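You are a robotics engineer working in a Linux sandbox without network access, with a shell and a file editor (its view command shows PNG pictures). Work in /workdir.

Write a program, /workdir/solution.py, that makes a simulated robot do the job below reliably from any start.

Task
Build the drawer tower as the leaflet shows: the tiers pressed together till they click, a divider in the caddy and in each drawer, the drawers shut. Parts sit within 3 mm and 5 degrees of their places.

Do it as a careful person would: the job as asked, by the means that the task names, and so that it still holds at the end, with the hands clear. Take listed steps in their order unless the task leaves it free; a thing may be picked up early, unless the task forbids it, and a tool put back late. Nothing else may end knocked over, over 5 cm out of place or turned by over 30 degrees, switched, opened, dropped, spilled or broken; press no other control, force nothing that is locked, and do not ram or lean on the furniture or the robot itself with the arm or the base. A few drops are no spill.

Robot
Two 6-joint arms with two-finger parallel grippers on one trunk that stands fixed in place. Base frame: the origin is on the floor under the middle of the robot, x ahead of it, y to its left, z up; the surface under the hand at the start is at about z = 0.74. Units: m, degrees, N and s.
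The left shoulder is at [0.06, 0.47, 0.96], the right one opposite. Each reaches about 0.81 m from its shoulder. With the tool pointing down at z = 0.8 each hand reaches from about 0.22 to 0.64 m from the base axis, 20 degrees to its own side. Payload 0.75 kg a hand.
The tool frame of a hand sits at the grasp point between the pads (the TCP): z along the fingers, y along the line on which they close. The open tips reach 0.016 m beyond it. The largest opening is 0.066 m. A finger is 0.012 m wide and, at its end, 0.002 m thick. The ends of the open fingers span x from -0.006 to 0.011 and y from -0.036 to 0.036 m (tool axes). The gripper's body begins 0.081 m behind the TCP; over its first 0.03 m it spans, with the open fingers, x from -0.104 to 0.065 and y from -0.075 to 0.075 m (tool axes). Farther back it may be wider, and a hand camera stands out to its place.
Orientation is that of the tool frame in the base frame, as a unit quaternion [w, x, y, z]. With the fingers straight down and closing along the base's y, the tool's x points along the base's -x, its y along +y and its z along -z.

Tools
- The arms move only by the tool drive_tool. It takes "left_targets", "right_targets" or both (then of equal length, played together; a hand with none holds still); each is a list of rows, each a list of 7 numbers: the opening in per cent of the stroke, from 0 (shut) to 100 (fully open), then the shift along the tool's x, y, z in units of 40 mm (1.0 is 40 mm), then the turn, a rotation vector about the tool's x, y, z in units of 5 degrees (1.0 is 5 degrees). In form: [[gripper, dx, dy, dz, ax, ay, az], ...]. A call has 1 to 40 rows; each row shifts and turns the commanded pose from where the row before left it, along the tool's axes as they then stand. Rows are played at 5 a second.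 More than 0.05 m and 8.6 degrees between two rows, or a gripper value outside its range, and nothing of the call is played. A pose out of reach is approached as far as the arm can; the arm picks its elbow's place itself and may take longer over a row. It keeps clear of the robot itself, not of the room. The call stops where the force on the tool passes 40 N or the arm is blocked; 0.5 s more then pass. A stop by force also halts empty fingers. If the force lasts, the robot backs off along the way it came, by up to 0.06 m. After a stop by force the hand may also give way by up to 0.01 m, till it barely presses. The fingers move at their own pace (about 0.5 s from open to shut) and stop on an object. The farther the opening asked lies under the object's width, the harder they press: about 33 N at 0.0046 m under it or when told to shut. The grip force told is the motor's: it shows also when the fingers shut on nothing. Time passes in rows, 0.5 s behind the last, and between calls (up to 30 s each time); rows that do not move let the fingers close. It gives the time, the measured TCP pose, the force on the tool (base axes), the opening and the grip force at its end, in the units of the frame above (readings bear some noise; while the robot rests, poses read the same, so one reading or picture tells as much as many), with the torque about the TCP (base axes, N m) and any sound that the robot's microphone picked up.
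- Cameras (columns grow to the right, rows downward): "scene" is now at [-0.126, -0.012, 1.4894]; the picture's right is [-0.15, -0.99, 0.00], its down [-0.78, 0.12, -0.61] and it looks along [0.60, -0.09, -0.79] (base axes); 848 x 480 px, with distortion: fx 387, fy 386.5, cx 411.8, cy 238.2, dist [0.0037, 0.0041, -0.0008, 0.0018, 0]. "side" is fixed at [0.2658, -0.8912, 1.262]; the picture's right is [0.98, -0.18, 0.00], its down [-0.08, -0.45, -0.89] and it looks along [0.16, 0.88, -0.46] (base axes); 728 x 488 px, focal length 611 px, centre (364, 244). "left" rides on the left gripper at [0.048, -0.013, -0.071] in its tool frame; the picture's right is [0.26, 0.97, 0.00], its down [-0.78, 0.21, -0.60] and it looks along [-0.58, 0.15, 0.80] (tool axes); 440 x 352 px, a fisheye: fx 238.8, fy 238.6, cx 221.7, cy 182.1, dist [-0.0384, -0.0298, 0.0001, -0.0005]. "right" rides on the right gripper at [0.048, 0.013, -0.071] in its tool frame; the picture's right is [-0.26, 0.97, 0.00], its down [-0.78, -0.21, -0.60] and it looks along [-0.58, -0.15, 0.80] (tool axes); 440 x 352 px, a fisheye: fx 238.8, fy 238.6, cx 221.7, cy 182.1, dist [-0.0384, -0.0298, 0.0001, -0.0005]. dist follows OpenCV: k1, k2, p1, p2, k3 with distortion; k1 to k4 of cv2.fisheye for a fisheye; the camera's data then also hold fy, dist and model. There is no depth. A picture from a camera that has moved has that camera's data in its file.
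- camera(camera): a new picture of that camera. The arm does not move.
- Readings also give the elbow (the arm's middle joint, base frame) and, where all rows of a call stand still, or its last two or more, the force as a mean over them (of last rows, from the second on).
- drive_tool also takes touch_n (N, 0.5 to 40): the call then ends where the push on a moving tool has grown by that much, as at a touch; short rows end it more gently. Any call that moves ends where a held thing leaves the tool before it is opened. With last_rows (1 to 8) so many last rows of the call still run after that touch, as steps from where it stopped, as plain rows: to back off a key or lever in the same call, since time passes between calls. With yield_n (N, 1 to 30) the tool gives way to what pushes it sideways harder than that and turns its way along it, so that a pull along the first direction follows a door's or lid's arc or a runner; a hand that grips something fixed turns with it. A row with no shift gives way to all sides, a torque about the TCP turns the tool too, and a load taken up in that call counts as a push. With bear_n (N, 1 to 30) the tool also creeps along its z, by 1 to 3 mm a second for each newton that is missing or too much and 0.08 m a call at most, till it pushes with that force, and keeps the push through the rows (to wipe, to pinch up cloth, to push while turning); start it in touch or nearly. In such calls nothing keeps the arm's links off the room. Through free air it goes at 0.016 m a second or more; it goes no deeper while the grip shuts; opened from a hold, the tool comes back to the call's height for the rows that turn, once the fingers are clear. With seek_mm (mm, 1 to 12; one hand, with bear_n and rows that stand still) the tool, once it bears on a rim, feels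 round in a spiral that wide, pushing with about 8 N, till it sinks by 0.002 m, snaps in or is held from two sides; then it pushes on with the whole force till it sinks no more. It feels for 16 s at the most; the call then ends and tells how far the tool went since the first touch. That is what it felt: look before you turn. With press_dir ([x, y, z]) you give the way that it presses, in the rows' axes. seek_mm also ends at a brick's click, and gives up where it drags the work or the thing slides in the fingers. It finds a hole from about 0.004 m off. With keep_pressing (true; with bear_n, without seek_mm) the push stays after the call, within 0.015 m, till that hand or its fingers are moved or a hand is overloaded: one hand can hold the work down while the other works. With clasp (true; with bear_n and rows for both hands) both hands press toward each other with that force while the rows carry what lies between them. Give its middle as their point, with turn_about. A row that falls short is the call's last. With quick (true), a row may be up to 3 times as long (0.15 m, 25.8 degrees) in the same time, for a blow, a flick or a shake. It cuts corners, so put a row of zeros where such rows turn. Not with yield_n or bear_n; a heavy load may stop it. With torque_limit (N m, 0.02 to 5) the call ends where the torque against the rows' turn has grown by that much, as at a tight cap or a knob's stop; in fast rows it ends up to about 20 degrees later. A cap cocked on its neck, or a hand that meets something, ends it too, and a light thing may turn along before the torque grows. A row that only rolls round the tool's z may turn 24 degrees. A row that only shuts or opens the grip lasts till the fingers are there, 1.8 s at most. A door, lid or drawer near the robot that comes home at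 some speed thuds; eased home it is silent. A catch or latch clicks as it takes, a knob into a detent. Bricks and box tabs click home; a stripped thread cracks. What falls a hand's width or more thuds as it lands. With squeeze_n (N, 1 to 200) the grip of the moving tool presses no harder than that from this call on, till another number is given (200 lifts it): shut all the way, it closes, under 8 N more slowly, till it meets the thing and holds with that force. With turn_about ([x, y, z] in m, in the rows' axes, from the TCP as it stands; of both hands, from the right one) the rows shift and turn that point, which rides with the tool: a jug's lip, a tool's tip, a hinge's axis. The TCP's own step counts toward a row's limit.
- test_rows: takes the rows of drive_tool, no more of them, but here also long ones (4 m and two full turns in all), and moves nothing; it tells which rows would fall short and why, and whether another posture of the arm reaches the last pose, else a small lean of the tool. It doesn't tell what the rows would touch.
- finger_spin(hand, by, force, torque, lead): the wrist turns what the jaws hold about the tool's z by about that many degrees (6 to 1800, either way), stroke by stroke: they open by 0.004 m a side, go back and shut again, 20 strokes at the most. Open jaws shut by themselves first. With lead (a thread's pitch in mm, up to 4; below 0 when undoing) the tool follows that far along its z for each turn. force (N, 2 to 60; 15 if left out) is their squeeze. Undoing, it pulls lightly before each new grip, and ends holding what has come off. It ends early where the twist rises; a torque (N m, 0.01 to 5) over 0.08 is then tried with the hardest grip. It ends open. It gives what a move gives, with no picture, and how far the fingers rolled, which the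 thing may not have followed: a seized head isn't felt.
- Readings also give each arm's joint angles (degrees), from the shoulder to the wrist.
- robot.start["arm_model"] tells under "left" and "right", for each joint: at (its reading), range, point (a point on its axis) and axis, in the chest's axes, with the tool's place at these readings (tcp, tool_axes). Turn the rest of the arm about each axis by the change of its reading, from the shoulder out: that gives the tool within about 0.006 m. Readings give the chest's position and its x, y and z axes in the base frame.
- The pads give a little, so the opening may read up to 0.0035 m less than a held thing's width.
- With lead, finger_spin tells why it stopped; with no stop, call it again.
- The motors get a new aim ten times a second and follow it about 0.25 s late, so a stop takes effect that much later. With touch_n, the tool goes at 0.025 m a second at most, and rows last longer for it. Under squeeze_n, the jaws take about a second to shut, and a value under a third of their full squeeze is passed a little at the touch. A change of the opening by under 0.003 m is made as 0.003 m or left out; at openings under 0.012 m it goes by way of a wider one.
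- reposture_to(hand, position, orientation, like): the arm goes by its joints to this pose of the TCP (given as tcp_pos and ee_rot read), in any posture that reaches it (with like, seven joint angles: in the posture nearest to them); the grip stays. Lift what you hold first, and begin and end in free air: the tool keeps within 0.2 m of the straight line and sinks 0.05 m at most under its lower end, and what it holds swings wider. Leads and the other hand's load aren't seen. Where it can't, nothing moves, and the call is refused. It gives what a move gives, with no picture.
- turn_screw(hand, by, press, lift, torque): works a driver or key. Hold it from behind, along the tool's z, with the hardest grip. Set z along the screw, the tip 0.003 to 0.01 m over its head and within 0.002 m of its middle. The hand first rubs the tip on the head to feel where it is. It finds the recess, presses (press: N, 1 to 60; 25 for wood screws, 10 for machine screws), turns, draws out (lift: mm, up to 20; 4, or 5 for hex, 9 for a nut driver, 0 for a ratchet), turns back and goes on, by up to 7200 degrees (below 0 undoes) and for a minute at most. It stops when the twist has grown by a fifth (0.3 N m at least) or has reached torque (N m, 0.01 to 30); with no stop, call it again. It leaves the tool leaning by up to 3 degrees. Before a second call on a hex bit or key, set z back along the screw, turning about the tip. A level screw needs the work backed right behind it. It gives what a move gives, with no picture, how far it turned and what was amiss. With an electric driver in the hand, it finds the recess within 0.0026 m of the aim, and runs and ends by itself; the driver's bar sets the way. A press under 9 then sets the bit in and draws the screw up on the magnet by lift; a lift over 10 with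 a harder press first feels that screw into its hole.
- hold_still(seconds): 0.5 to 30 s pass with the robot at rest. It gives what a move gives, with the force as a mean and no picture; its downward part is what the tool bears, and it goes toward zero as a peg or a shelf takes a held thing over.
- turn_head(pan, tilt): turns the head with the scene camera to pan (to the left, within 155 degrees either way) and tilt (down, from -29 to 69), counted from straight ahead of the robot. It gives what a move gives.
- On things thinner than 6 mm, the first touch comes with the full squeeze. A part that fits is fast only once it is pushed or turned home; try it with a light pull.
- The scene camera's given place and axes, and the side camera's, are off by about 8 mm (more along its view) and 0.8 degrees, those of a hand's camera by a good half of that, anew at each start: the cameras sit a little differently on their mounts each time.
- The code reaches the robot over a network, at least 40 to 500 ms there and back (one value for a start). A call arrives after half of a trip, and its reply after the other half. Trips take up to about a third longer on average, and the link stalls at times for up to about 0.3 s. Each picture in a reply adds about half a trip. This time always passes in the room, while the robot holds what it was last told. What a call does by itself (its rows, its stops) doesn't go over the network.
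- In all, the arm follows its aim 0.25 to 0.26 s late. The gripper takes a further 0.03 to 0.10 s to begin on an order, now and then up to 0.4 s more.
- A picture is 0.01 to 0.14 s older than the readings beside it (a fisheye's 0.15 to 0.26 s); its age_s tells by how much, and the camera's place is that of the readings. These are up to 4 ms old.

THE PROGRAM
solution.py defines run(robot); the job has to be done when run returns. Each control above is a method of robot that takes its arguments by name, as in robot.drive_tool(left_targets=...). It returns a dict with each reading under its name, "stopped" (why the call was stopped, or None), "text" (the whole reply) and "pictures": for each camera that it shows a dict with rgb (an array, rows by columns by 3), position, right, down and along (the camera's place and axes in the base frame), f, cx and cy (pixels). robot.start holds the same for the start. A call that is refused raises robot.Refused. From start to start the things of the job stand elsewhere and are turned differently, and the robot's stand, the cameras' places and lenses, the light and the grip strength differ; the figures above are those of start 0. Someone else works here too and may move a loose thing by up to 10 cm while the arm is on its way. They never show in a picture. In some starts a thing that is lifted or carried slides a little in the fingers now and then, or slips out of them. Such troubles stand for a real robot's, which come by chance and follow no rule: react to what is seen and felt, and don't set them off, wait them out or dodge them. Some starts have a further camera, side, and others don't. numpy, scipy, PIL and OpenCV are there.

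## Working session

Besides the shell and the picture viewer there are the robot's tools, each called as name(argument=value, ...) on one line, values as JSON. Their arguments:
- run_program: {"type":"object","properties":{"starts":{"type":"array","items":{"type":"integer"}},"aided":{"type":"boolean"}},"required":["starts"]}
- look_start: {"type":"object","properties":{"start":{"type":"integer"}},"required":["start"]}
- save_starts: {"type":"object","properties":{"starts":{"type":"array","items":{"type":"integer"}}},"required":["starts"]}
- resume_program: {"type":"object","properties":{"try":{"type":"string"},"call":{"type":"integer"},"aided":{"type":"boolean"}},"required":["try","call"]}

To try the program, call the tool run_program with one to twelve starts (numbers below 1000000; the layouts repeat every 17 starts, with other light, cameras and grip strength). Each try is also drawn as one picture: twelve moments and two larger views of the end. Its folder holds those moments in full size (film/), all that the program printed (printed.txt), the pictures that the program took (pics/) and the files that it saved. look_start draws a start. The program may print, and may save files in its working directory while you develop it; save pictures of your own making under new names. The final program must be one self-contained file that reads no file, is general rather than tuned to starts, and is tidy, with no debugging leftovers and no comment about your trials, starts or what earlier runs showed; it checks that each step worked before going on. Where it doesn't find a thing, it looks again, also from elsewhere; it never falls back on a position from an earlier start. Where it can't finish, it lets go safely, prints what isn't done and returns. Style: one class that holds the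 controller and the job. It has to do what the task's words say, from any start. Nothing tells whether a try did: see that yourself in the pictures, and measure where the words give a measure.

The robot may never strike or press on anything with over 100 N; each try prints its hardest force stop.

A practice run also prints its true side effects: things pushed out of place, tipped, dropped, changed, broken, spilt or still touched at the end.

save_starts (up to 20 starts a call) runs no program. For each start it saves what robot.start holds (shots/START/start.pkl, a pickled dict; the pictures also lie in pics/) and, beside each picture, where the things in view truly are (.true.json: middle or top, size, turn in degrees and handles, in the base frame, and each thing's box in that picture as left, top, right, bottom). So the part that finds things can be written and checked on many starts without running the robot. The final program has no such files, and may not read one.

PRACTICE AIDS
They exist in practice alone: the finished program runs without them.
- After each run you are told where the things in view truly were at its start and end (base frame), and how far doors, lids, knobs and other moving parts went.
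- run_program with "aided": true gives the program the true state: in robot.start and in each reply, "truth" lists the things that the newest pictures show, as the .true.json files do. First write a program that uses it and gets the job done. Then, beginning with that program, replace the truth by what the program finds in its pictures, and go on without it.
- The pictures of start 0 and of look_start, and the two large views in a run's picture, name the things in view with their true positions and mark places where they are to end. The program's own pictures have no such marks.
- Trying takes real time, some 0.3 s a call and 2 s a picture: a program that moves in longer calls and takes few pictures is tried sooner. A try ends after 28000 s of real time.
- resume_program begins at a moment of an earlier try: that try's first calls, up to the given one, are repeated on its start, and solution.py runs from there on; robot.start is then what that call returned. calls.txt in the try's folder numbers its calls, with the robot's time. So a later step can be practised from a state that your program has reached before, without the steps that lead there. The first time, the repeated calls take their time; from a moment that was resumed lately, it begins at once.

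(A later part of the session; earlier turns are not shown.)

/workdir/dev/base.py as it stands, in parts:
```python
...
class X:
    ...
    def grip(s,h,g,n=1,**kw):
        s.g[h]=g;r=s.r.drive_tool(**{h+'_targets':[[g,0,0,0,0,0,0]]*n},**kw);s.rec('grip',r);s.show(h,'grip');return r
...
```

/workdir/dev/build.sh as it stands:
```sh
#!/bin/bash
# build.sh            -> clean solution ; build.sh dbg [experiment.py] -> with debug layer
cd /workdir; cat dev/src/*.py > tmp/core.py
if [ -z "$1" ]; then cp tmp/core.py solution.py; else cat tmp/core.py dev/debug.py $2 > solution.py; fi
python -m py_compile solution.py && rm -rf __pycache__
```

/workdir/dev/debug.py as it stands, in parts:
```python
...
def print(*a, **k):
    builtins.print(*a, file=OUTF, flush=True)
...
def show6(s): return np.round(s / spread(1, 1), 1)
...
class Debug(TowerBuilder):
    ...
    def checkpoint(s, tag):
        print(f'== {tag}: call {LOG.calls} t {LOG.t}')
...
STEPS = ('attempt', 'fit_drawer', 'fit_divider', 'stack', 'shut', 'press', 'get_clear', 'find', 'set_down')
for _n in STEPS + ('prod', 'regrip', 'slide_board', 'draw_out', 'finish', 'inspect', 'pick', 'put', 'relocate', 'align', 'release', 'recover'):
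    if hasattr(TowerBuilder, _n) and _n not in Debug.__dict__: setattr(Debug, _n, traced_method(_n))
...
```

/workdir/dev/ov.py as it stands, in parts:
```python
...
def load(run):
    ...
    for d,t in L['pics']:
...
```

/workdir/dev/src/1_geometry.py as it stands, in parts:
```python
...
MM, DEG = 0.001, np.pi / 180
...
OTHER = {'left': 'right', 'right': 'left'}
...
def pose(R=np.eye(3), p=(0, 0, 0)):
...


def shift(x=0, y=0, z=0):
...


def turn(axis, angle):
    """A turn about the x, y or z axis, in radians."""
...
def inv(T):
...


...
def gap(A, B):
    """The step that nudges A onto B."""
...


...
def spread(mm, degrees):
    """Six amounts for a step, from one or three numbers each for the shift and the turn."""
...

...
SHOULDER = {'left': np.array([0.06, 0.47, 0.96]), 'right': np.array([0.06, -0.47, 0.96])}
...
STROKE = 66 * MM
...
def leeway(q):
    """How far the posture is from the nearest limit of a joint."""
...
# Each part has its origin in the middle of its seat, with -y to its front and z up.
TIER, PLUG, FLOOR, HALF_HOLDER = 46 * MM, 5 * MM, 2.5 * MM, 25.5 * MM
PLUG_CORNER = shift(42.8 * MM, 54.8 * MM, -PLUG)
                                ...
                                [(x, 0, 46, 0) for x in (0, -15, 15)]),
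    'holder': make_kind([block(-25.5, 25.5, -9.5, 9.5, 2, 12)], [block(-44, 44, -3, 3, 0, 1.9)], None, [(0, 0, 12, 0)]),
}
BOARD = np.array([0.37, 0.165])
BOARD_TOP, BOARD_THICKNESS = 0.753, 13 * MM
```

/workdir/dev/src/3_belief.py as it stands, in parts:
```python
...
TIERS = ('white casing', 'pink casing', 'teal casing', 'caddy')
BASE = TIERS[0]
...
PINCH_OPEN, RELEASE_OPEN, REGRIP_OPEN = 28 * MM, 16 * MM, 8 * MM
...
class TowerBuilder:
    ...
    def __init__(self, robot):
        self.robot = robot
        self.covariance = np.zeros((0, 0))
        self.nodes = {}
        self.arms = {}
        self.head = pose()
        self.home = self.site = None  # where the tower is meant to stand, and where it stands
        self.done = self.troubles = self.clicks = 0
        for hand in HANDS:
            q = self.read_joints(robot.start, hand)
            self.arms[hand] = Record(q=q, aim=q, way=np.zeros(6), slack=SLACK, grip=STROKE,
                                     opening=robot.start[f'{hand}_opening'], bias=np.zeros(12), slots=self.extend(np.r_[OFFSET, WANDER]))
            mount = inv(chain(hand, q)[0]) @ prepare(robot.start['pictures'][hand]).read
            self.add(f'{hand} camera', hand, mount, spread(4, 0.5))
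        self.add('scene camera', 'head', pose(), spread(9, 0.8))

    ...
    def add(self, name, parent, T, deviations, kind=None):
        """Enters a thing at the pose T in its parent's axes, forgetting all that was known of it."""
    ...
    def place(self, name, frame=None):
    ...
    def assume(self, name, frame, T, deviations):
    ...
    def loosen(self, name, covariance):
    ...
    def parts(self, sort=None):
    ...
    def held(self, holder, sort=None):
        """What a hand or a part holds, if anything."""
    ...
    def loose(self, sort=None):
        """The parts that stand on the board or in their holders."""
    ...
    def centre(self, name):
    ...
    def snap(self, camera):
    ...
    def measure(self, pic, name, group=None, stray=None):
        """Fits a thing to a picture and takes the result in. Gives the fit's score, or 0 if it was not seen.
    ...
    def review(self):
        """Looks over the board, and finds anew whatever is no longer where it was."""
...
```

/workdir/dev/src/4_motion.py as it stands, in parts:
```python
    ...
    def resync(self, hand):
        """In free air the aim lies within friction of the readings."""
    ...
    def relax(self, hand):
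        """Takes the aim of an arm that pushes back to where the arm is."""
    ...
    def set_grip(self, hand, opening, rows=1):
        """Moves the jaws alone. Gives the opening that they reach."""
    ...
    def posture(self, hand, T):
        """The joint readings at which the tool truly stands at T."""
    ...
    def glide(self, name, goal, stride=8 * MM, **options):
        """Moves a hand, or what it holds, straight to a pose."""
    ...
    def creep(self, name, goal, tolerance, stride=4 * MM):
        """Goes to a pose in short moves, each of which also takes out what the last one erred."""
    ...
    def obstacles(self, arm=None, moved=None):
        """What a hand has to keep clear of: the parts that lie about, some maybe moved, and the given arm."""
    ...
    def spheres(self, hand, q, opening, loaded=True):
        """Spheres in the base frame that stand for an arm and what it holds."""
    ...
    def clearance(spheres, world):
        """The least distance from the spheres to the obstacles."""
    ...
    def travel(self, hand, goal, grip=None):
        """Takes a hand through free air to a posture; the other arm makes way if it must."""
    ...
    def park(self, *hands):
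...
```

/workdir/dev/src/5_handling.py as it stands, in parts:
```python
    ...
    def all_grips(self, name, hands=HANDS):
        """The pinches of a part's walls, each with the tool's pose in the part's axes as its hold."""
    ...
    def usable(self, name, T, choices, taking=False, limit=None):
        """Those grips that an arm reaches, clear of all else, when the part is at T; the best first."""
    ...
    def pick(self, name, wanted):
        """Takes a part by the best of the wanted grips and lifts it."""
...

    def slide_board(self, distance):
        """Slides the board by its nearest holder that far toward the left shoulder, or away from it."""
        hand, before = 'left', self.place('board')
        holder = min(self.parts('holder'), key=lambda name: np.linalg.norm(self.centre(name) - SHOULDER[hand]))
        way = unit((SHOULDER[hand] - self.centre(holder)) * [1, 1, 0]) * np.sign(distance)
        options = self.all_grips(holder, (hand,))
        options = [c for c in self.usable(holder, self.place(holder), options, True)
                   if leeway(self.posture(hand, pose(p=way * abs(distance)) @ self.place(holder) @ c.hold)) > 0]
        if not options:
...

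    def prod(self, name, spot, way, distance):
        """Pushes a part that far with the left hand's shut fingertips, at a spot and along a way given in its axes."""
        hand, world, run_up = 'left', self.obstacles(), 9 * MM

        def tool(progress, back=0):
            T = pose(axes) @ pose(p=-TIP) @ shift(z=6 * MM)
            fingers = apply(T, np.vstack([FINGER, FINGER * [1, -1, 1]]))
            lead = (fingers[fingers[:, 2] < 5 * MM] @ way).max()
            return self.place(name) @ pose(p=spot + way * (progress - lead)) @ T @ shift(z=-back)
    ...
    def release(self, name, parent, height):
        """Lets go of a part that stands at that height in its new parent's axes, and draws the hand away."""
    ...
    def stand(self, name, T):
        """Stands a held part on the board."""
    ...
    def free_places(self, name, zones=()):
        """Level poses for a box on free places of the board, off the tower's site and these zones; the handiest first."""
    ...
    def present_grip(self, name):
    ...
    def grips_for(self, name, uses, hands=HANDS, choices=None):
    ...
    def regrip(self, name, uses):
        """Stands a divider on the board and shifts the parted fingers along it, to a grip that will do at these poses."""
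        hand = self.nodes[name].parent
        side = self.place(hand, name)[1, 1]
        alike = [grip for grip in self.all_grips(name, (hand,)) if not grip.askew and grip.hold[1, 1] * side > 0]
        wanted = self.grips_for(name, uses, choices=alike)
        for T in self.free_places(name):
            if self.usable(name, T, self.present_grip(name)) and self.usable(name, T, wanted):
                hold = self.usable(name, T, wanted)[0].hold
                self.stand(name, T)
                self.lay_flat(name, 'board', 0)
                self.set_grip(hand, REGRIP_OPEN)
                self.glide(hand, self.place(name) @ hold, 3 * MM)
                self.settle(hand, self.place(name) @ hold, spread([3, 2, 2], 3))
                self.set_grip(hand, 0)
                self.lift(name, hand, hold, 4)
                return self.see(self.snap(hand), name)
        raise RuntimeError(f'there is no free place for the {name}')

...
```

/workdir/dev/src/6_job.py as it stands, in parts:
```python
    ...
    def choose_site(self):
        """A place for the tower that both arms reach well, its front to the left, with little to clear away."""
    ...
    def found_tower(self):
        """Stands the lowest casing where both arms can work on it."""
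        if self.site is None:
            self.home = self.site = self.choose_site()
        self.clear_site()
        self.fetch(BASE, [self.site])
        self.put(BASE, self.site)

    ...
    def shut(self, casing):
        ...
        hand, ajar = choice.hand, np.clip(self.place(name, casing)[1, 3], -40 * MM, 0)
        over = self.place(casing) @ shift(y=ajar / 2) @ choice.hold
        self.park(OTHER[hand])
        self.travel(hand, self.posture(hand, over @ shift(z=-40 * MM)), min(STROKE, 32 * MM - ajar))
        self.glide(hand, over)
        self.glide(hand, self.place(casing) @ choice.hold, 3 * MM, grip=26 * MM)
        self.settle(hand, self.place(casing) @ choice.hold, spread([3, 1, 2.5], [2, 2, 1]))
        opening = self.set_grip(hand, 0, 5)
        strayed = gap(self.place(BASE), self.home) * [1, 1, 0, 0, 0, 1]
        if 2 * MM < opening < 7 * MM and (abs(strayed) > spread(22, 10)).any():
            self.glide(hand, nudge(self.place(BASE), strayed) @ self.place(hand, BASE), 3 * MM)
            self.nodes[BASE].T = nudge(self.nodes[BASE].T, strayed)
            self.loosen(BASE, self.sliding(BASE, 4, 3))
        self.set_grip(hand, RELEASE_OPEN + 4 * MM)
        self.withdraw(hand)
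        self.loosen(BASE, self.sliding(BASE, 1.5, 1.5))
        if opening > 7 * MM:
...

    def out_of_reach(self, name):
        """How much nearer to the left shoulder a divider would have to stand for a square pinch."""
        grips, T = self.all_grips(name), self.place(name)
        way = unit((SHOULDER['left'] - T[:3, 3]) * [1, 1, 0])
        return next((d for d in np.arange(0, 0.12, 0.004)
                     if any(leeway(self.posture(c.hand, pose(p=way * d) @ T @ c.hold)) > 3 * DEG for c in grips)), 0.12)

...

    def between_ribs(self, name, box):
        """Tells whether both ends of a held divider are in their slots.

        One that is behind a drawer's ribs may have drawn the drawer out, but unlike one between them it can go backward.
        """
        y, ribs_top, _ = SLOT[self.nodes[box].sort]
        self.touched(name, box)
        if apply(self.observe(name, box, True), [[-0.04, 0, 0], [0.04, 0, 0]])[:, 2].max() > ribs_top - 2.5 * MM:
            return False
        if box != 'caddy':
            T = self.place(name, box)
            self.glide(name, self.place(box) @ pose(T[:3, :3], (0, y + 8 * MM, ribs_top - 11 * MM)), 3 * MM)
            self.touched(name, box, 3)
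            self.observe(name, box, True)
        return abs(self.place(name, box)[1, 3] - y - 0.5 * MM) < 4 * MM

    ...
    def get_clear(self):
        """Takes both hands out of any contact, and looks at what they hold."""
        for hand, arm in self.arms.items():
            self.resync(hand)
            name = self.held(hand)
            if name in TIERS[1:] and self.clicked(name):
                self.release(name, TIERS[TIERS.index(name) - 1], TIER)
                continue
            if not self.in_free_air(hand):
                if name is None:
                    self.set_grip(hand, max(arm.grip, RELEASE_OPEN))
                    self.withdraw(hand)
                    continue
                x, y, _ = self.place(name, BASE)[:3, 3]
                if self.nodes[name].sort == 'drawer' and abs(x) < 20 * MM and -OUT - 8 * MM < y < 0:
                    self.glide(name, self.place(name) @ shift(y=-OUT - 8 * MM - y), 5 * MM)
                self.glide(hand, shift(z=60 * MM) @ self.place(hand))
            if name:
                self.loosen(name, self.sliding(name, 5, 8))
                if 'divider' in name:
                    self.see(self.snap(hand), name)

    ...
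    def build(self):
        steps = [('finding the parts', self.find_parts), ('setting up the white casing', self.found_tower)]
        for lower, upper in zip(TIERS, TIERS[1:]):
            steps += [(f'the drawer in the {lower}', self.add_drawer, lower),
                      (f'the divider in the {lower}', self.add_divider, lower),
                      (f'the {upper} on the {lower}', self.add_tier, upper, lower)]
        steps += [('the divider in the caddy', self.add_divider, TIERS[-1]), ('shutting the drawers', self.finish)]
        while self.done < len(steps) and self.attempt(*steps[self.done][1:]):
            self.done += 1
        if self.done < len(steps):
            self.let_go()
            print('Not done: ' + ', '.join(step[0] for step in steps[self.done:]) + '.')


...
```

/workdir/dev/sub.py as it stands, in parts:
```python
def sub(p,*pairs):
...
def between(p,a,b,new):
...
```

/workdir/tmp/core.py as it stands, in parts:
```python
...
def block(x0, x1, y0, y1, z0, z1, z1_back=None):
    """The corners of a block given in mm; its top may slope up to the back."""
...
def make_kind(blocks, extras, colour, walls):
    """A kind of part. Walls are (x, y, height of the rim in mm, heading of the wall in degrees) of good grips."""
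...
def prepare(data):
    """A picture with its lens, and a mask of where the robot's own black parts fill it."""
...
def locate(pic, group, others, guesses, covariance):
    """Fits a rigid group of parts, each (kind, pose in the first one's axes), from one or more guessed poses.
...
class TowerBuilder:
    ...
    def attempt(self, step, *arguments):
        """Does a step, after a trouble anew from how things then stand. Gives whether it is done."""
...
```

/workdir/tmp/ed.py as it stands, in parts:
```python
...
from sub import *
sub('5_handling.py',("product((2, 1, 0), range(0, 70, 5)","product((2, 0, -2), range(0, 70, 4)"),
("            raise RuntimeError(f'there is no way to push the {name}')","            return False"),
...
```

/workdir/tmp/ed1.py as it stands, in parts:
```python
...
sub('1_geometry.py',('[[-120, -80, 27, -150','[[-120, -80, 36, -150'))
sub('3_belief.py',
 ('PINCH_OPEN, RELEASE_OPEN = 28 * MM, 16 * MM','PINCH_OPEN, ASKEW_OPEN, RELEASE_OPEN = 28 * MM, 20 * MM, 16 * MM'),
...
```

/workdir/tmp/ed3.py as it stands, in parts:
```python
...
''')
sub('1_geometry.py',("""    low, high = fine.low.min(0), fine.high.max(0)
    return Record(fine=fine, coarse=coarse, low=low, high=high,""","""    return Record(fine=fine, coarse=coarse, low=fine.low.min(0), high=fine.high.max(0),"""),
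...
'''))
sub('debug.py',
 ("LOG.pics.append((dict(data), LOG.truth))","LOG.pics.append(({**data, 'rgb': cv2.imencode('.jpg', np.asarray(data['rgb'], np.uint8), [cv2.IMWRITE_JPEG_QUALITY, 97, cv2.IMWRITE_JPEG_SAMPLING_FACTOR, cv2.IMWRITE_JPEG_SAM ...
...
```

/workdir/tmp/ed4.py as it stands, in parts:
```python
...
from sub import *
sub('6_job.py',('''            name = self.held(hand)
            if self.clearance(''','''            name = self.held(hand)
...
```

View /workdir/tmp/ov.png

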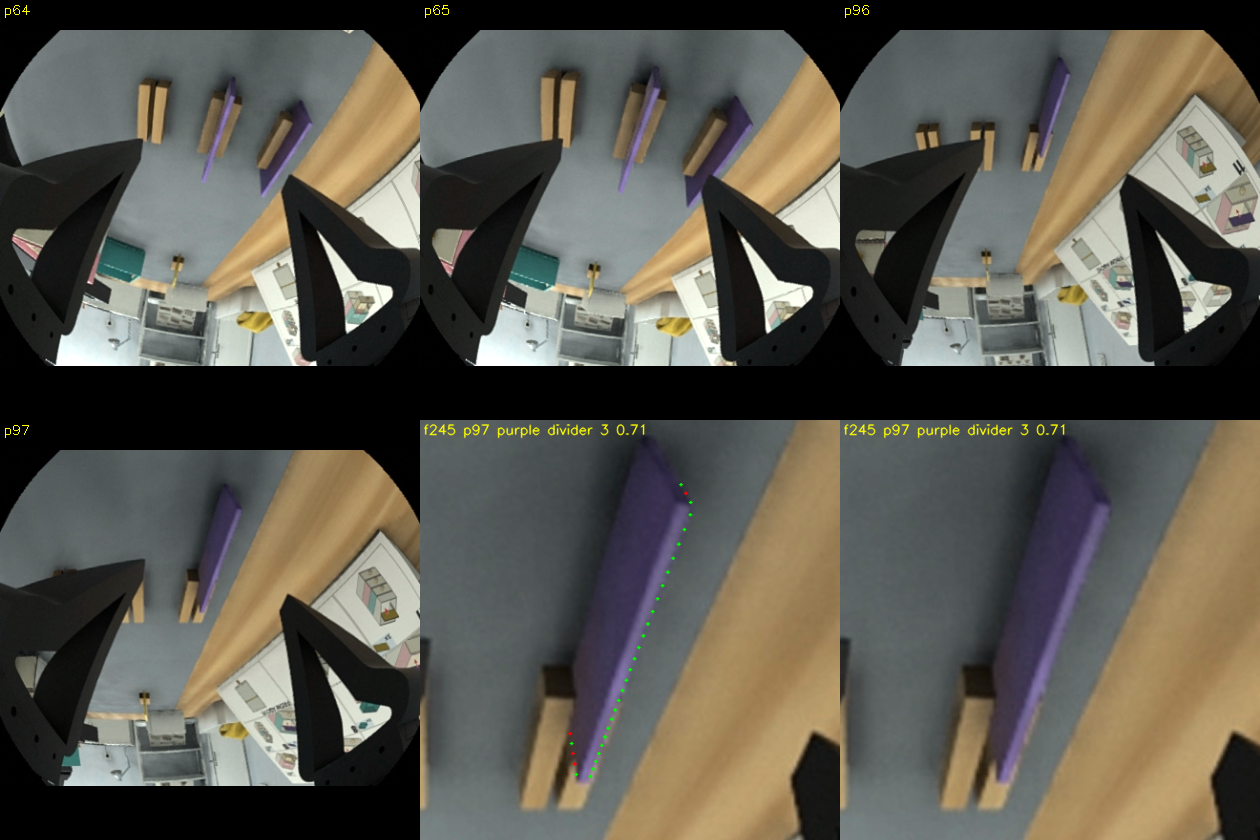

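```bash
cd /workdir; cat > tmp/e.py <<'EOF'
import sys; sys.path.insert(0,'dev')
from sub import *
sub('1_geometry.py',("TIER, PLUG, FLOOR, HALF_HOLDER = 46 * MM, 5 * MM, 2.5 * MM, 25.5 * MM","TIER, PLUG, FLOOR = 46 * MM, 5 * MM, 2.5 * MM"),
    ("None, [(0, 0, 12, 0)]),","None, [(0, 0, 12, 90)]),"),
    ("BOARD_TOP, BOARD_THICKNESS = 0.753, 13 * MM","BOARD_TOP, BOARD_THICKNESS = 0.753, 13 * MM\nBOARD_DRAG = 0.276  # the mean distance from the board's middle at which the table's friction acts"))
between('5_handling.py','    def slide_board','    def prod','''    def board_handle(self):
        empty = [name for name in self.parts('holder') if not self.held(name)]
        if not empty:
            raise RuntimeError('there is no empty holder to move the board by')
        return min(empty, key=lambda name: np.linalg.norm(self.centre(name) - SHOULDER['left']))

    def board_swing(self, angle):
        """How the board moves when it is drawn sideways by its handle: it turns about a point beyond its middle."""
        board, lever = self.place('board'), self.nodes[self.board_handle()].T[:3, 3]
        pivot = board @ pose(p=-lever * BOARD_DRAG**2 / (lever @ lever))
        return pivot @ turn('z', angle) @ inv(pivot)

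    def swing_board(self, angle, landmark):
        """Draws the board's left end nearer by an angle, or pushes it away, by a holder that is pinched end to end."""
        hand, holder, world = 'left', self.board_handle(), self.obstacles()

        def postures(grip):
            return [self.posture(hand, self.board_swing(a) @ self.place(holder) @ grip.hold) for a in (0, angle)]

        grips = [grip for grip in self.all_grips(holder, (hand,)) if min(map(leeway, postures(grip))) > 2 * DEG
                 and self.clearance(self.spheres(hand, postures(grip)[0], STROKE), world) > 1 * MM]
        if not grips:
            raise RuntimeError('there is no way to move the board')
        hold = max(grips, key=lambda grip: postures(grip)[0] @ [0, 0, 1, 0, 0, 0] - 0.1 * abs(postures(grip)[0][5])).hold
        self.park(OTHER[hand])
        self.travel(hand, self.posture(hand, self.place(holder) @ shift(z=45 * MM) @ hold), STROKE)
        self.measure(self.snap(hand), holder)
        self.glide(hand, self.place(holder) @ shift(z=14 * MM) @ hold)
        for height in (12 * MM, -1 * MM):
            self.creep(hand, self.place(holder) @ shift(z=height) @ hold, spread([2, 2, 2], 2))
        if self.set_grip(hand, 0) < 35 * MM:
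            raise RuntimeError('the fingers have missed the holder')
        hold, steps = self.place(hand, holder), int(abs(angle) / DEG) + 1
        goal = self.place(hand)
        for step in [angle / steps] * steps + [0]:
            swing = self.board_swing(step)
            goal = swing @ goal
            felt = self.glide(hand, goal, 3 * MM)[f'{hand}_force']
            print('>>> slide', gap(goal, self.place(hand)) / spread(1, 1), felt, self.arms[hand].opening)
            self.nodes['board'].T = swing @ self.nodes['board'].T
            self.swung += step
            self.loosen('board', np.diag(spread([3, 3, 0], [0, 0, 0.6])**2))
            self.assume(holder, hand, inv(hold), spread([1, 1, 1e3], 1e3))
        self.relax(hand)
        self.set_grip(hand, STROKE)
        self.glide(hand, shift(z=45 * MM) @ self.place(hand))
        self.resync(hand)
        for name in ('board', *self.loose()):
            if 'divider' not in name:
                self.loosen(name, np.diag(spread([5, 5, 0], [0, 0, name != 'board'])**2))
        self.measure(self.snap(hand), holder)
        self.review()

''')
sub('5_handling.py',("def swing_board(self, angle, landmark):","def swing_board(self, angle):"),
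    ("postures(grip)[0] @ [0, 0, 1, 0, 0, 0] - 0.1","postures(grip)[0][2] - 0.1"),
    ("if not grip.askew and grip.hold","if grip.hold"))
between('6_job.py','    def out_of_reach','    def between_ribs','''    def swing_needed(self, name, ease):
        """How far the board has to be swung for a divider to be pinched with so many degrees of leeway."""
        grips, T = self.all_grips(name), self.place(name)
        for angle in np.arange(0, 12, 0.5) * DEG:
            moved = self.board_swing(angle) @ T if angle else T
            if any(leeway(self.posture(grip.hand, moved @ grip.hold)) > ease * DEG for grip in grips):
                break
        return angle

    def take_divider(self, name, box, ways):
        """Takes a divider so that it can go one of these ways into a box, having drawn the board nearer if need be."""
        if self.swing_needed(name, 2):
            self.swing_board(max(self.swing_needed(part, 6) for part in self.loose(self.nodes[name].sort)))
        self.pick(name, [grip for way in ways for grip in self.grips_for(name, [self.place(box) @ T for T in way])])

    def return_board(self):
        if abs(self.swung) > 2.2 * DEG:
            self.swing_board(-self.swung)

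''')
sub('6_job.py',("            self.home = self.site = self.choose_site()\n","            self.site = self.choose_site()\n            self.add('home', 'board', inv(self.place('board')) @ self.site, spread(0.1, 0.1))\n"),
    ("gap(self.place(BASE), self.home)","self.strayed"),("strayed = self.strayed","strayed = gap(pose(), self.place('home', BASE))"),
    ("                    self.set_grip(hand, max(arm.grip, RELEASE_OPEN))\n","                    self.set_grip(hand, arm.grip or min(STROKE, arm.opening + RELEASE_OPEN))\n"),
    ("self.add_divider, TIERS[-1]), ('shutting the drawers', self.finish)]","self.add_divider, TIERS[-1]), ('putting the board back', self.return_board),\n                  ('shutting the drawers', self.finish)]"))
sub('3_belief.py',("        self.home = self.site = None  # where the tower is meant to stand, and where it stands\n        self.done = self.troubles = self.clicks = 0","        self.site = None\n        self.done = self.troubles = self.clicks = self.swung = 0"))
sub('debug.py',("'slide_board', 'draw_out'","'swing_board'"))
EOF
python tmp/e.py; cat dev/src/2_vision.py
```

```text
# ---------------------------------------------------------------- vision

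TAPS = np.arange(-10, 10.1, 0.5)
BLUR = 1.1
HUE = np.float32([[0.12, 0], [0.12, -4], [0.12, 4]])  # mostly blue against green, in which the dividers stand out
RANDOM = np.random.default_rng(0)


def prepare(data):
    """A picture with its lens, and a mask of where the robot's own black parts fill it."""
    rgb = np.asarray(data['rgb'], np.float32)
    smooth = cv2.GaussianBlur(rgb, (0, 0), 1.0)
    bright = smooth.max(2)
    level = np.percentile(bright, 70)
    dark = (bright < 0.42 * level) & (bright - smooth.min(2) < 0.12 * level)
    blind = cv2.dilate(cv2.morphologyEx(dark.astype(np.uint8), cv2.MORPH_OPEN, np.ones((7, 7))), np.ones((7, 7)))
    blind[:4] = blind[-4:] = blind[:, :4] = blind[:, -4:] = 1
    axes = Rotation.from_matrix(np.array([data['right'], data['down'], data['along']]).T).as_matrix()
    return Record(rgb=rgb, smooth=smooth, level=level, blind=blind, read=pose(axes, data['position']),
                  focal=np.array([data['f'], data.get('fy', data['f'])]), centre=np.array([data['cx'], data['cy']]),
                  dist=np.asarray(data.get('dist', np.zeros(5)), float), fisheye=data.get('model') == 'fisheye')


def project(pic, points):
    """The pixels of points given in the camera's axes."""
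    x, y, z = np.moveaxis(points, -1, 0)
    k = pic.dist
    if pic.fisheye:
        r = np.hypot(x, y) + 1e-12
        t = np.minimum(np.arctan2(r, z), 1.3)
        scale = t * (1 + t**2 * (k[0] + t**2 * (k[1] + t**2 * (k[2] + t**2 * k[3])))) / r
        u, v = x * scale, y * scale
    else:
        x, y = x / np.maximum(z, 1e-3), y / np.maximum(z, 1e-3)
        r2 = np.minimum(x * x + y * y, 3)
        scale = 1 + r2 * (k[0] + r2 * (k[1] + r2 * k[4]))
        u = x * scale + 2 * k[2] * x * y + k[3] * (r2 + 2 * x * x)
        v = y * scale + k[2] * (r2 + 2 * y * y) + 2 * k[3] * x * y
    return np.stack([u, v], -1) * pic.focal + pic.centre


def sample(image, uv):
    return cv2.remap(image, uv.astype(np.float32), None, cv2.INTER_LINEAR, borderMode=cv2.BORDER_REPLICATE)


def in_sight(pic, uv):
    x, y = np.moveaxis(np.rint(uv).astype(int), -1, 0)
    return pic.blind[y.clip(0, len(pic.blind) - 1), x.clip(0, pic.blind.shape[1] - 1)] == 0


def visible_edges(pic, bodies, k):
    """The edge points of body k that the camera can see, of a plate only the outline.

    Bodies are (shape, pose in the camera's axes).
    """
    shape, T = bodies[k]
    facing = np.einsum('nsi,ni->ns', shape.sides, unit(inv(T)[:3, 3] - shape.points))
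    points = apply(T, shape.points)
    shown = np.where(shape.concave, facing.min(1) > 0.05, facing.max(1) > 0.02) & (points[:, 2] > 0.01)
    keep = np.flatnonzero(shown & (facing.min(1) <= 0.02) if shape.plate else shown)
    for other, place in bodies:
        back = inv(place)
        keep = keep[~hides(other, back[:3, 3], apply(back, points[keep]))]
    points = points[keep]
    uv = project(pic, points)
    slope = np.stack([project(pic, points + d) - uv for d in np.eye(3) * 1e-5], -1) / 1e-5
    tangent = np.einsum('nij,nj->ni', slope, shape.along[keep] @ T[:3, :3].T) * shape.step
    return points, uv, slope, tangent, shape.concave[keep], shape.edge[keep] + 10000 * k, np.full(len(keep), k)


def trace(pic, bodies, count, reach):
    """Searches across the edges of the first count bodies, up to reach pixels to either side.

    Each edge point is matched together with its nearest parallel neighbours, so that a thin rim counts as one
    feature. The other bodies only hide edges. Gives None if next to nothing is in sight.
    """
    points, uv, slope, tangent, concave, edge, body = map(
        np.concatenate, zip(*(visible_edges(pic, bodies, k) for k in range(len(bodies)))))
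    length, tangent = np.linalg.norm(tangent, axis=1), unit(tangent)
    normal = tangent @ [[0, 1], [-1, 0]]
    own = np.flatnonzero((body < count) & in_sight(pic, uv))
    if len(own) < 8:
        return None
    cos, sin = tangent[own] @ tangent.T, normal[own] @ tangent.T
    sideways, across = (axis[own] @ uv.T - (axis[own] * uv[own]).sum(1)[:, None] for axis in (tangent, normal))
    across -= sideways * sin / np.where(abs(cos) > 0.9, cos, 1)
    near = (abs(cos) > 0.9) & (abs(sideways) < 0.6 * length) & (abs(across) < 6) & (edge[own, None] != edge)
    crowded = (near & (body >= count) & (abs(across) < 3.5)).any(1)
    near &= body < count
    steps = np.c_[np.where(near & (across < -0.3), across, -99).max(1), np.zeros(len(own)),
                  np.where(near & (across > 0.3), across, 99).min(1)]
    there = abs(steps) < 50
    uv, normal, length = uv[own], normal[own], np.minimum(length[own], 8)
    weight = length / 6 / there.sum(1) * np.where(concave[own], 0.4, 1) * np.where(crowded, 0.25, 1)

    low, high = (steps * there).min(1)[:, None], (steps * there).max(1)[:, None]
    window = np.clip(np.minimum(TAPS - low, high - TAPS) / 2 + 2.5, 0, 1)
    basis = erf((TAPS[:, None] - steps[:, None]) / (BLUR * 2**0.5)) / 2 * there[:, None]
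    for trend in (np.ones_like(window), TAPS - (low + high) / 2):
        share = np.einsum('nki,nk->ni', basis, trend * window) / (trend**2 * window).sum(1)[:, None]
        basis -= trend[..., None] * share[:, None]
    weighted = (basis * window[..., None]).transpose(0, 2, 1)
    filters = np.linalg.solve(np.linalg.cholesky(weighted @ basis + 0.03 * np.eye(3)), weighted).astype(np.float32)

    line = uv[:, None] + np.arange(-reach - 10, reach + 10.1, 0.5)[:, None] * normal[:, None]
    aside = (tangent[own] * length[:, None] / 3)[:, None]
    profile = sum(sample(pic.rgb, line + k * aside) for k in (-1, 0, 1)) / 3
    profile = profile @ HUE if bodies[0][0].plate else profile
    slid = np.lib.stride_tricks.sliding_window_view(profile, len(TAPS), axis=1)
    energy = ((slid @ filters.transpose(0, 2, 1)[:, None])**2).sum((2, 3)) * in_sight(pic, line[:, 20:-20])
    around = cv2.dilate(energy, np.ones((1, 17)))
    score = energy / (around + (0.15 * pic.level)**2) * np.sqrt(energy / (around + 1e-6))
    a, b, c = energy[:, :-2], energy[:, 1:-1], energy[:, 2:]
    heights = score[:, 1:-1] * ((b > a) & (b >= c) & (a > 0) & (c > 0))
    best = np.argsort(-heights, axis=1)[:, :4]
    a, b, c, heights = (np.take_along_axis(v, best, 1) for v in (a, b, c, heights))
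    peaks = (best + 1) / 2 - reach + 0.25 * np.clip((a - c) / np.minimum(a - 2 * b + c, -1e-9), -1, 1)

    root = bodies[0][1]
    pull = np.einsum('ni,nij->nj', normal, slope[own]) @ root[:3, :3]
    return Record(uv=uv, normal=normal, edge=edge[own], weight=weight, score=score, peaks=peaks, heights=heights,
                  reach=reach, jacobian=np.c_[pull, np.cross(apply(inv(root), points[own]), pull)])


def match(found, steps, width):
    """For trial steps of the traced body: where each edge point is drawn to, and how strongly."""
    pull = found.heights * np.exp(-0.5 * ((found.peaks - (steps @ found.jacobian.T)[..., None]) / width)**2)
    total = pull.sum(-1) + 1e-12
    return (pull * found.peaks).sum(-1) / total, found.weight * total / (total + 0.3)


def search(found, mean, covariance, widths, crowd):
    """The step that lays the traced edges best on the picture's, with its worth under the prior."""
    J, prior = found.jacobian, np.linalg.inv(covariance)
    metric = (J.T * found.weight) @ J / found.weight.sum()

    def ranked(steps, score):
        k = np.rint((steps @ J.T + found.reach) * 2).astype(int) + 1
        value = np.pad(score, ((0, 0), (1, 1)))[np.arange(len(J)), k.clip(0, score.shape[1] + 1)] @ found.weight
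        worth = value - 0.5 * (((steps - mean) @ prior) * (steps - mean)).sum(1)
        order = np.argsort(-worth)[:crowd // 15]
        return steps[order], worth[order[0]], value[order[0]]

    def drawn(steps, width):
        target, weight = match(found, steps, width)
        stiffness = (J.T * weight[:, None]) @ J / width**2 + prior
        return np.linalg.solve(stiffness, ((weight * target) @ J / width**2 + prior @ mean)[..., None])[..., 0]

    def scattered(size, width):
        return RANDOM.normal(size=(size, 6)) @ np.linalg.cholesky(np.linalg.inv(6 * metric / width**2 + prior)).T

    steps = np.r_[np.zeros((1, 6)), scattered(2 * crowd, found.reach * 0.8)]
    for width in widths:
        bell = -0.5 * (np.arange(-5 * width, 5 * width + 1)[None] / 2 / width)**2
        score = np.exp(grey_dilation(np.log(found.score + 1e-6), structure=bell))
        steps = ranked(steps, score)[0]
        steps = ranked(np.r_[steps, np.repeat(steps, 15, 0) + scattered(15 * len(steps), width)], score)[0]
        steps = np.r_[steps, drawn(drawn(steps, width), width)]
    for width in (1.2, 1, 0.8, 0.7):
        steps = drawn(steps, width)
    steps, worth, value = ranked(steps, found.score)
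    return steps[0], worth / (found.weight.sum() + 2), value / (found.weight.sum() + 2)


def locate(pic, group, others, guesses, covariance):
    """Fits a rigid group of parts, each (kind, pose in the first one's axes), from one or more guessed poses.

    Gives the best pose in the camera's axes, its score from 0 to 1, and what the edges alone tell about it.
    """
    def traced(T, reach, fine):
        close = fine and np.linalg.norm(T[:3, 3]) < 0.3
        bodies = [(kind.fine if close else kind.coarse, place)
                  for kind, place in [(kind, T @ local) for kind, local in group] + others]
        return trace(pic, bodies, len(group), reach)

    def improved(fits, reach, widths, crowd, keep):
        better = []
        for fit in fits:
            found = traced(fit.T, reach, crowd > 300)
            if found:
                step, worth, score = search(found, gap(fit.T, fit.guess), covariance, widths, crowd)
                better.append(Record(T=nudge(fit.T, step), guess=fit.guess, worth=worth, score=score))
        return sorted(better, key=lambda fit: -fit.worth)[:keep]

    first = traced(guesses[0], 2, False)
    doubt = np.sqrt(((first.jacobian @ covariance) * first.jacobian).sum(1).mean()) if first else 10
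    fits = [Record(T=T, guess=T) for T in guesses]
    if doubt > 9:
        draws = RANDOM.multivariate_normal(np.zeros(6), covariance, int(min(doubt**2 / 16, 40)))
        fits += [Record(T=nudge(T, step), guess=T) for T in guesses for step in draws]
    if doubt > 2.5 or len(fits) > 1:
        fits = improved(fits, int(np.clip(3 * doubt, 8, 22)), (4, 2, 1), 150, 4)
    fits = improved(fits, 10, (3, 2, 1), 600, 1)
    found = fits and traced(fits[0].T, 3, True)
    if not found:
        return None
    fit = fits[0]
    step, _, score = search(found, gap(fit.T, fit.guess), covariance, (), 15)
    target, weight = match(found, step, 0.9)
    _, edge = np.unique(found.edge, return_inverse=True)
    model_error = 0.25 * MM * np.linalg.norm(found.jacobian[:, :3], axis=1)
    weight = weight / (0.5**2 + (0.35**2 + model_error**2) * np.bincount(edge, weight)[edge] / 2)
    J = found.jacobian.T * weight
    return Record(T=nudge(fit.T, step), score=score, size=found.weight.sum(), found=found, step=step,
                  information=J @ found.jacobian, evidence=J @ (target - found.jacobian @ step))


def locate_fingertips(pic, mount, opening):
    """How far the fingertips lie, in the tool's axes, from where the camera's given mount puts them."""
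    runs = (((30, 0, 0), (0, 0, 0), 10), ((0, 0, 0), (0, 1, 0), 6), ((0, 1, 1), (30, 1, 1), 12))
    points, along = [], []
    for side, (a, b, n) in itertools.product((-1, 1), runs):
        a, b = ((finger_edge(*end) + [0, opening / 2, 0]) * [1, side, 1] for end in (a, b))
        points += [a + (b - a) * (i + 0.5) / n for i in range(n)]
        along += [(b - a) * side] * n
    points, view = np.array(points), inv(mount)
    outward = unit(project(pic, apply(view, points + 0.01 * np.array(along))) - project(pic, apply(view, points)))
    outward = outward @ [[0, -1], [1, 0]]
    light = np.clip(pic.smooth.max(2) / pic.level, 0.2, 0.75)
    best = np.zeros(3)
    for scatter, width in ((6, 5), (2, 3), (1, 2), (0.4, 1.5), (0.15, 1.5)):
        trials = best + RANDOM.normal(size=(2000, 3)) * scatter * MM
        uv = project(pic, apply(view, points + trials[:, None]))
        contrast = (sample(light, uv + width * outward) - sample(light, uv - width * outward)).mean(1)
        best = trials[contrast.argmax()]
    return best, contrast.max()


CELL = 3 * MM
GROUND = np.stack(np.meshgrid(np.arange(0.12, 0.85, CELL), np.arange(-0.66, 0.66, CELL), indexing='ij'), -1)


def over(board, margin):
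    """Tells which cells of the ground lie over the board, that far inside its border."""
    return (abs((GROUND - board[:2, 3]) @ board[:2, :2]) < BOARD - margin).all(-1)


def colour_map(pic, camera, height, board):
    """The picture laid on a level plane, as colours against the grey of the board; NaN where it shows nothing."""
    points = apply(inv(camera), np.dstack([GROUND, np.full(GROUND.shape[:2], height)]))
    uv = project(pic, points)
    shown = (unit(points)[..., 2] > 0.5) & ((uv > 0) & (uv < pic.blind.shape[::-1])).all(-1)
    seen = np.log(sample(pic.smooth, uv) + 6)
    seen -= np.median(seen[shown & in_sight(pic, uv) & over(board, np.array([0.12, 0.06]))], 0)
    seen[~shown] = np.nan
    return np.dstack([seen.mean(2), seen[..., 0] - seen[..., 1], seen[..., 2] - seen[..., 1]])


def coloured(colours, ranges):
    low, high = np.array(ranges).T
    return ((colours > low) & (colours < high)).all(-1).astype(np.float32)


def blobs(mask, radius, count):
    """The places where a mask has patches of about that radius, the clearest first."""
    inner, outer = (cv2.GaussianBlur(mask, (0, 0), k * radius / CELL) for k in (0.55, 1.2))
    reach = np.minimum(*(np.linalg.norm(GROUND - SHOULDER[hand][:2], axis=-1) for hand in HANDS))
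    strength, places = (inner - outer) * (reach < 0.8), []
    while len(places) < count and strength.max() > 0.06:
        places.append(GROUND[np.unravel_index(strength.argmax(), strength.shape)])
        strength[np.linalg.norm(GROUND - places[-1], axis=-1) < 1.6 * radius] = 0
    return places


def find_board(pic, camera):
    """The board's pose: the rectangle of its size that has grey inside its border and wood outside."""
    colours = colour_map(pic, camera, BOARD_TOP, shift(0.43) @ turn('z', -np.pi / 2))
    grey = coloured(colours, ((-0.4, 0.2), (-0.08, 0.08), (-0.08, 0.08)))
    wood = coloured(colours, ((-0.6, 0.6), (0.14, 0.4), (-0.55, -0.2)))
    offsets = np.stack(np.meshgrid(*[np.arange(-136, 137) * CELL] * 2, indexing='ij'), -1)
    best = (-np.inf, None)
    for angle in np.arange(-120, -59, 1.5) * DEG:
        outside = (abs(offsets @ turn('z', angle)[:2, :2]) - BOARD).max(-1)
        kernel = ((outside < 0) & (outside > -0.03)) * 1.0 - ((outside > 0) & (outside < 0.015))
        fit = cv2.filter2D(grey - wood, -1, kernel, borderType=cv2.BORDER_CONSTANT)
        if fit.max() > best[0]:
            best = fit.max(), shift(*GROUND[np.unravel_index(fit.argmax(), fit.shape)], BOARD_TOP) @ turn('z', angle)
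    return best[1]


def strips(mask):
    """The middles and headings of a mask's long patches, the largest first."""
    count, labels = cv2.connectedComponents(mask.astype(np.uint8))
    found = []
    for patch in sorted((GROUND[labels == k] for k in range(1, count)), key=len, reverse=True):
        if len(patch) > 25:
            along = np.linalg.eigh(np.cov(patch.T))[1][:, 1]
            found.append((patch.mean(0), np.arctan2(along[1], along[0])))
    return found
```

```bash
cd /workdir; cat dev/src/*.py > tmp/core.py; cat > tmp/hold.py <<'EOF'
import sys; sys.path.insert(0,'dev'); sys.path.insert(0,'tmp')
import core; from core import *
import ov
np.set_printoptions(precision=1,suppress=True,linewidth=200)
cases=[]
for run in ('034_start51','034_start54','034_start59','034_start67'):
    L=ov.load(run)
    for i,f in enumerate(L['fits']):
        if f['tag']=='purple divider 2' and f['T'] is not None and sum(k=='purple divider' and np.linalg.norm(T[:3,3]-f['T'][:3,3])<0.06 for k,T in f['others'])==1 and np.linalg.norm(f['T'][:3,3])<0.2:
            hs=[T for k,T in f['others'] if k=='holder']
            if len(hs)>=3: cases.append((prepare(L['pics'][f['pic']][0]),hs[0],L['pics'][f['pic']]))
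    del L
print(len(cases))
def mk(l,a,b,h): return make_kind([block(-l,l,-b,-a,0,h),block(-l,l,a,b,0,h)],[block(-44,44,-1.9,1.9,0,1.9)],None,[])
for l,a,b,h in [(25.5,2,9.5,12),(24,2,9.5,12),(23,2,9.5,12),(25,2,9,12),(25,2,8,12),(25,1.7,9.7,12),(25,2,10,12),(25,2,9,10),(25,2,9,14)]:
    k=mk(l,a,b,h); fs=[locate(p,[(k,pose())],[],[T],np.diag(spread(3,1)**2)) for p,T,_ in cases]
    print((l,a,b,h),np.mean([f.score for f in fs if f]).round(3),np.mean([gap(T,f.T) for (p,T,_),f in zip(cases,fs) if f],0)/spread(1,1))
EOF
python tmp/hold.py
```

```text
9
(25.5, 2, 9.5, 12) 0.623 [ 0.1  0.7 -0.7  0.2  0.   0.1]
(24, 2, 9.5, 12) 0.619 [-0.1  0.7 -0.3  0.2  0.2  0.1]
(23, 2, 9.5, 12) 0.591 [ 0.1  0.6 -0.6  0.2  0.1  0.1]
(25, 2, 9, 12) 0.578 [1.2 0.6 1.6 0.  0.1 0.1]
(25, 2, 8, 12) 0.45 [ 0.2  0.8  0.2 -0.1 -0.  -0.3]
(25, 1.7, 9.7, 12) 0.661 [-0.7  0.3 -2.1  0.3  0.1  0.1]
(25, 2, 10, 12) 0.607 [-0.8  0.3 -2.4  0.1  0.1  0.1]
(25, 2, 9, 10) 0.575 [ 1.   0.2  3.   0.1 -0.2 -0. ]
(25, 2, 9, 14) 0.544 [ 1.2  0.9 -0.5 -0.4 -0.1  0.1]
```

```bash
cd /workdir; sed -i 's/^for l,a,b,h in .*/for l,a,b,h in [(l,a,b,12) for l in (23,24,25,26) for a,b in ((1.7,9.7),(1.8,9.8))]:/; s/spread(3,1)/spread([3,3,0.7],1)/' tmp/hold.py; cat >> tmp/hold.py <<'EOF'
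k=mk(25,1.7,9.7,12)
for p,T,_ in cases:
    f=locate(p,[(k,pose())],[],[T],np.diag(spread([6,6,2],1)**2)); print(round(f.score,2),gap(T,f.T)/spread(1,1))
EOF
python tmp/hold.py
```

```text
9
(23, 1.7, 9.7, 12) 0.566 [-0.4  1.  -0.2  0.3  0.3  0.1]
(23, 1.8, 9.8, 12) 0.555 [-0.6  1.  -0.1  0.1  0.2  0.1]
(24, 1.7, 9.7, 12) 0.587 [-0.1  1.  -0.2  0.2  0.3  0.1]
(24, 1.8, 9.8, 12) 0.576 [ 0.   1.  -0.2  0.1  0.2  0.1]
(25, 1.7, 9.7, 12) 0.598 [ 0.2  1.  -0.4  0.3  0.1  0.2]
(25, 1.8, 9.8, 12) 0.585 [ 0.2  1.  -0.3  0.1  0.   0.1]
(26, 1.7, 9.7, 12) 0.592 [ 0.7  1.  -0.3  0.3  0.1  0.1]
(26, 1.8, 9.8, 12) 0.575 [ 0.4  1.  -0.3  0.1  0.1  0.1]
0.81 [-0.4 -0.3 -0.7 -0.1  0.  -0.1]
0.73 [-0.  -0.1  0.7 -0.1 -0.1 -0.2]
0.62 [ 0.7  5.6 -1.4  0.   0.3  0.6]
0.63 [ 1.   2.4  2.  -0.4 -0.1  0.1]
0.6 [-2.  -0.4 -1.5  0.1 -0.1 -0.1]
0.63 [-0.7 -0.1 -2.   0.6  0.   0.2]
0.52 [-2.1 -1.2 -4.5  1.2  0.3 -0. ]
0.6 [ 1.   0.5 -2.7  0.5  0.1  0.5]
0.61 [-1.5 -1.9 -4.7  1.2  0.2  0.3]
```

```bash
cd /workdir; cat > tmp/e.py <<'EOF'
import sys; sys.path.insert(0,'dev')
from sub import *
sub('1_geometry.py',("make_kind([block(-25.5, 25.5, -9.5, 9.5, 2, 12)], [block(-44, 44, -3, 3, 0, 1.9)], None, [(0, 0, 12, 90)]),",
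 "make_kind([block(-25, 25, y, y + 8, 0, 12) for y in (-9.7, 1.7)], [block(-44, 44, -3, 3, 0, 1.9)], None,\n                        [(0, 0, 12, 90)]),"))
sub('5_handling.py',("STROKE), world) > 1 * MM]","STROKE), world) > 0]"))
EOF
python tmp/e.py; cat > tmp/exp.py <<'EOF'
def experiment(b):
    b.attempt(b.find_parts); b.done=1; b.review(); b.site=b.choose_site()
    names=sorted(b.loose('purple divider'),key=lambda n:b.centre(n)[0])
    def aside(name):
        T=next(T for T in b.free_places(name) if b.usable(name,T,b.present_grip(name)) and min(np.linalg.norm(T[:3,3]-b.centre(h)) for h in b.parts('holder'))>0.13)
        b.stand(name,T); b.release(name,'board',0); del b.nodes[name]
    b.pick(names[0],b.all_grips(names[0])); aside(names[0])
    b.checkpoint('take'); B=b.place('board')
    a=b.swing_needed(names[2],6); b.swing_board(a)
    builtins.print('need',a/DEG,'then',b.swing_needed(names[2],2)/DEG,show6(gap(B,b.place('board'))))
    b.pick(names[2],b.all_grips(names[2])); aside(names[2]); b.park()
    b.checkpoint('back')
    b.swing_board(-b.swung); builtins.print('back',show6(gap(B,b.place('board'))))
EOF
dev/build.sh dbg tmp/exp.py; cat dev/dry.py | head -40
```

```text
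import sys,pickle,numpy as np
sys.path.insert(0,'/workdir');import os;os.chdir('/workdir/tmp')
import solution
class R:
    start=pickle.load(open(f'/workdir/shots/{sys.argv[1]}/start.pkl','rb'))
    def drive_tool(s,**k):return s.start
    def camera(s,**k):print('CAM');return s.start
solution.run(R())
```

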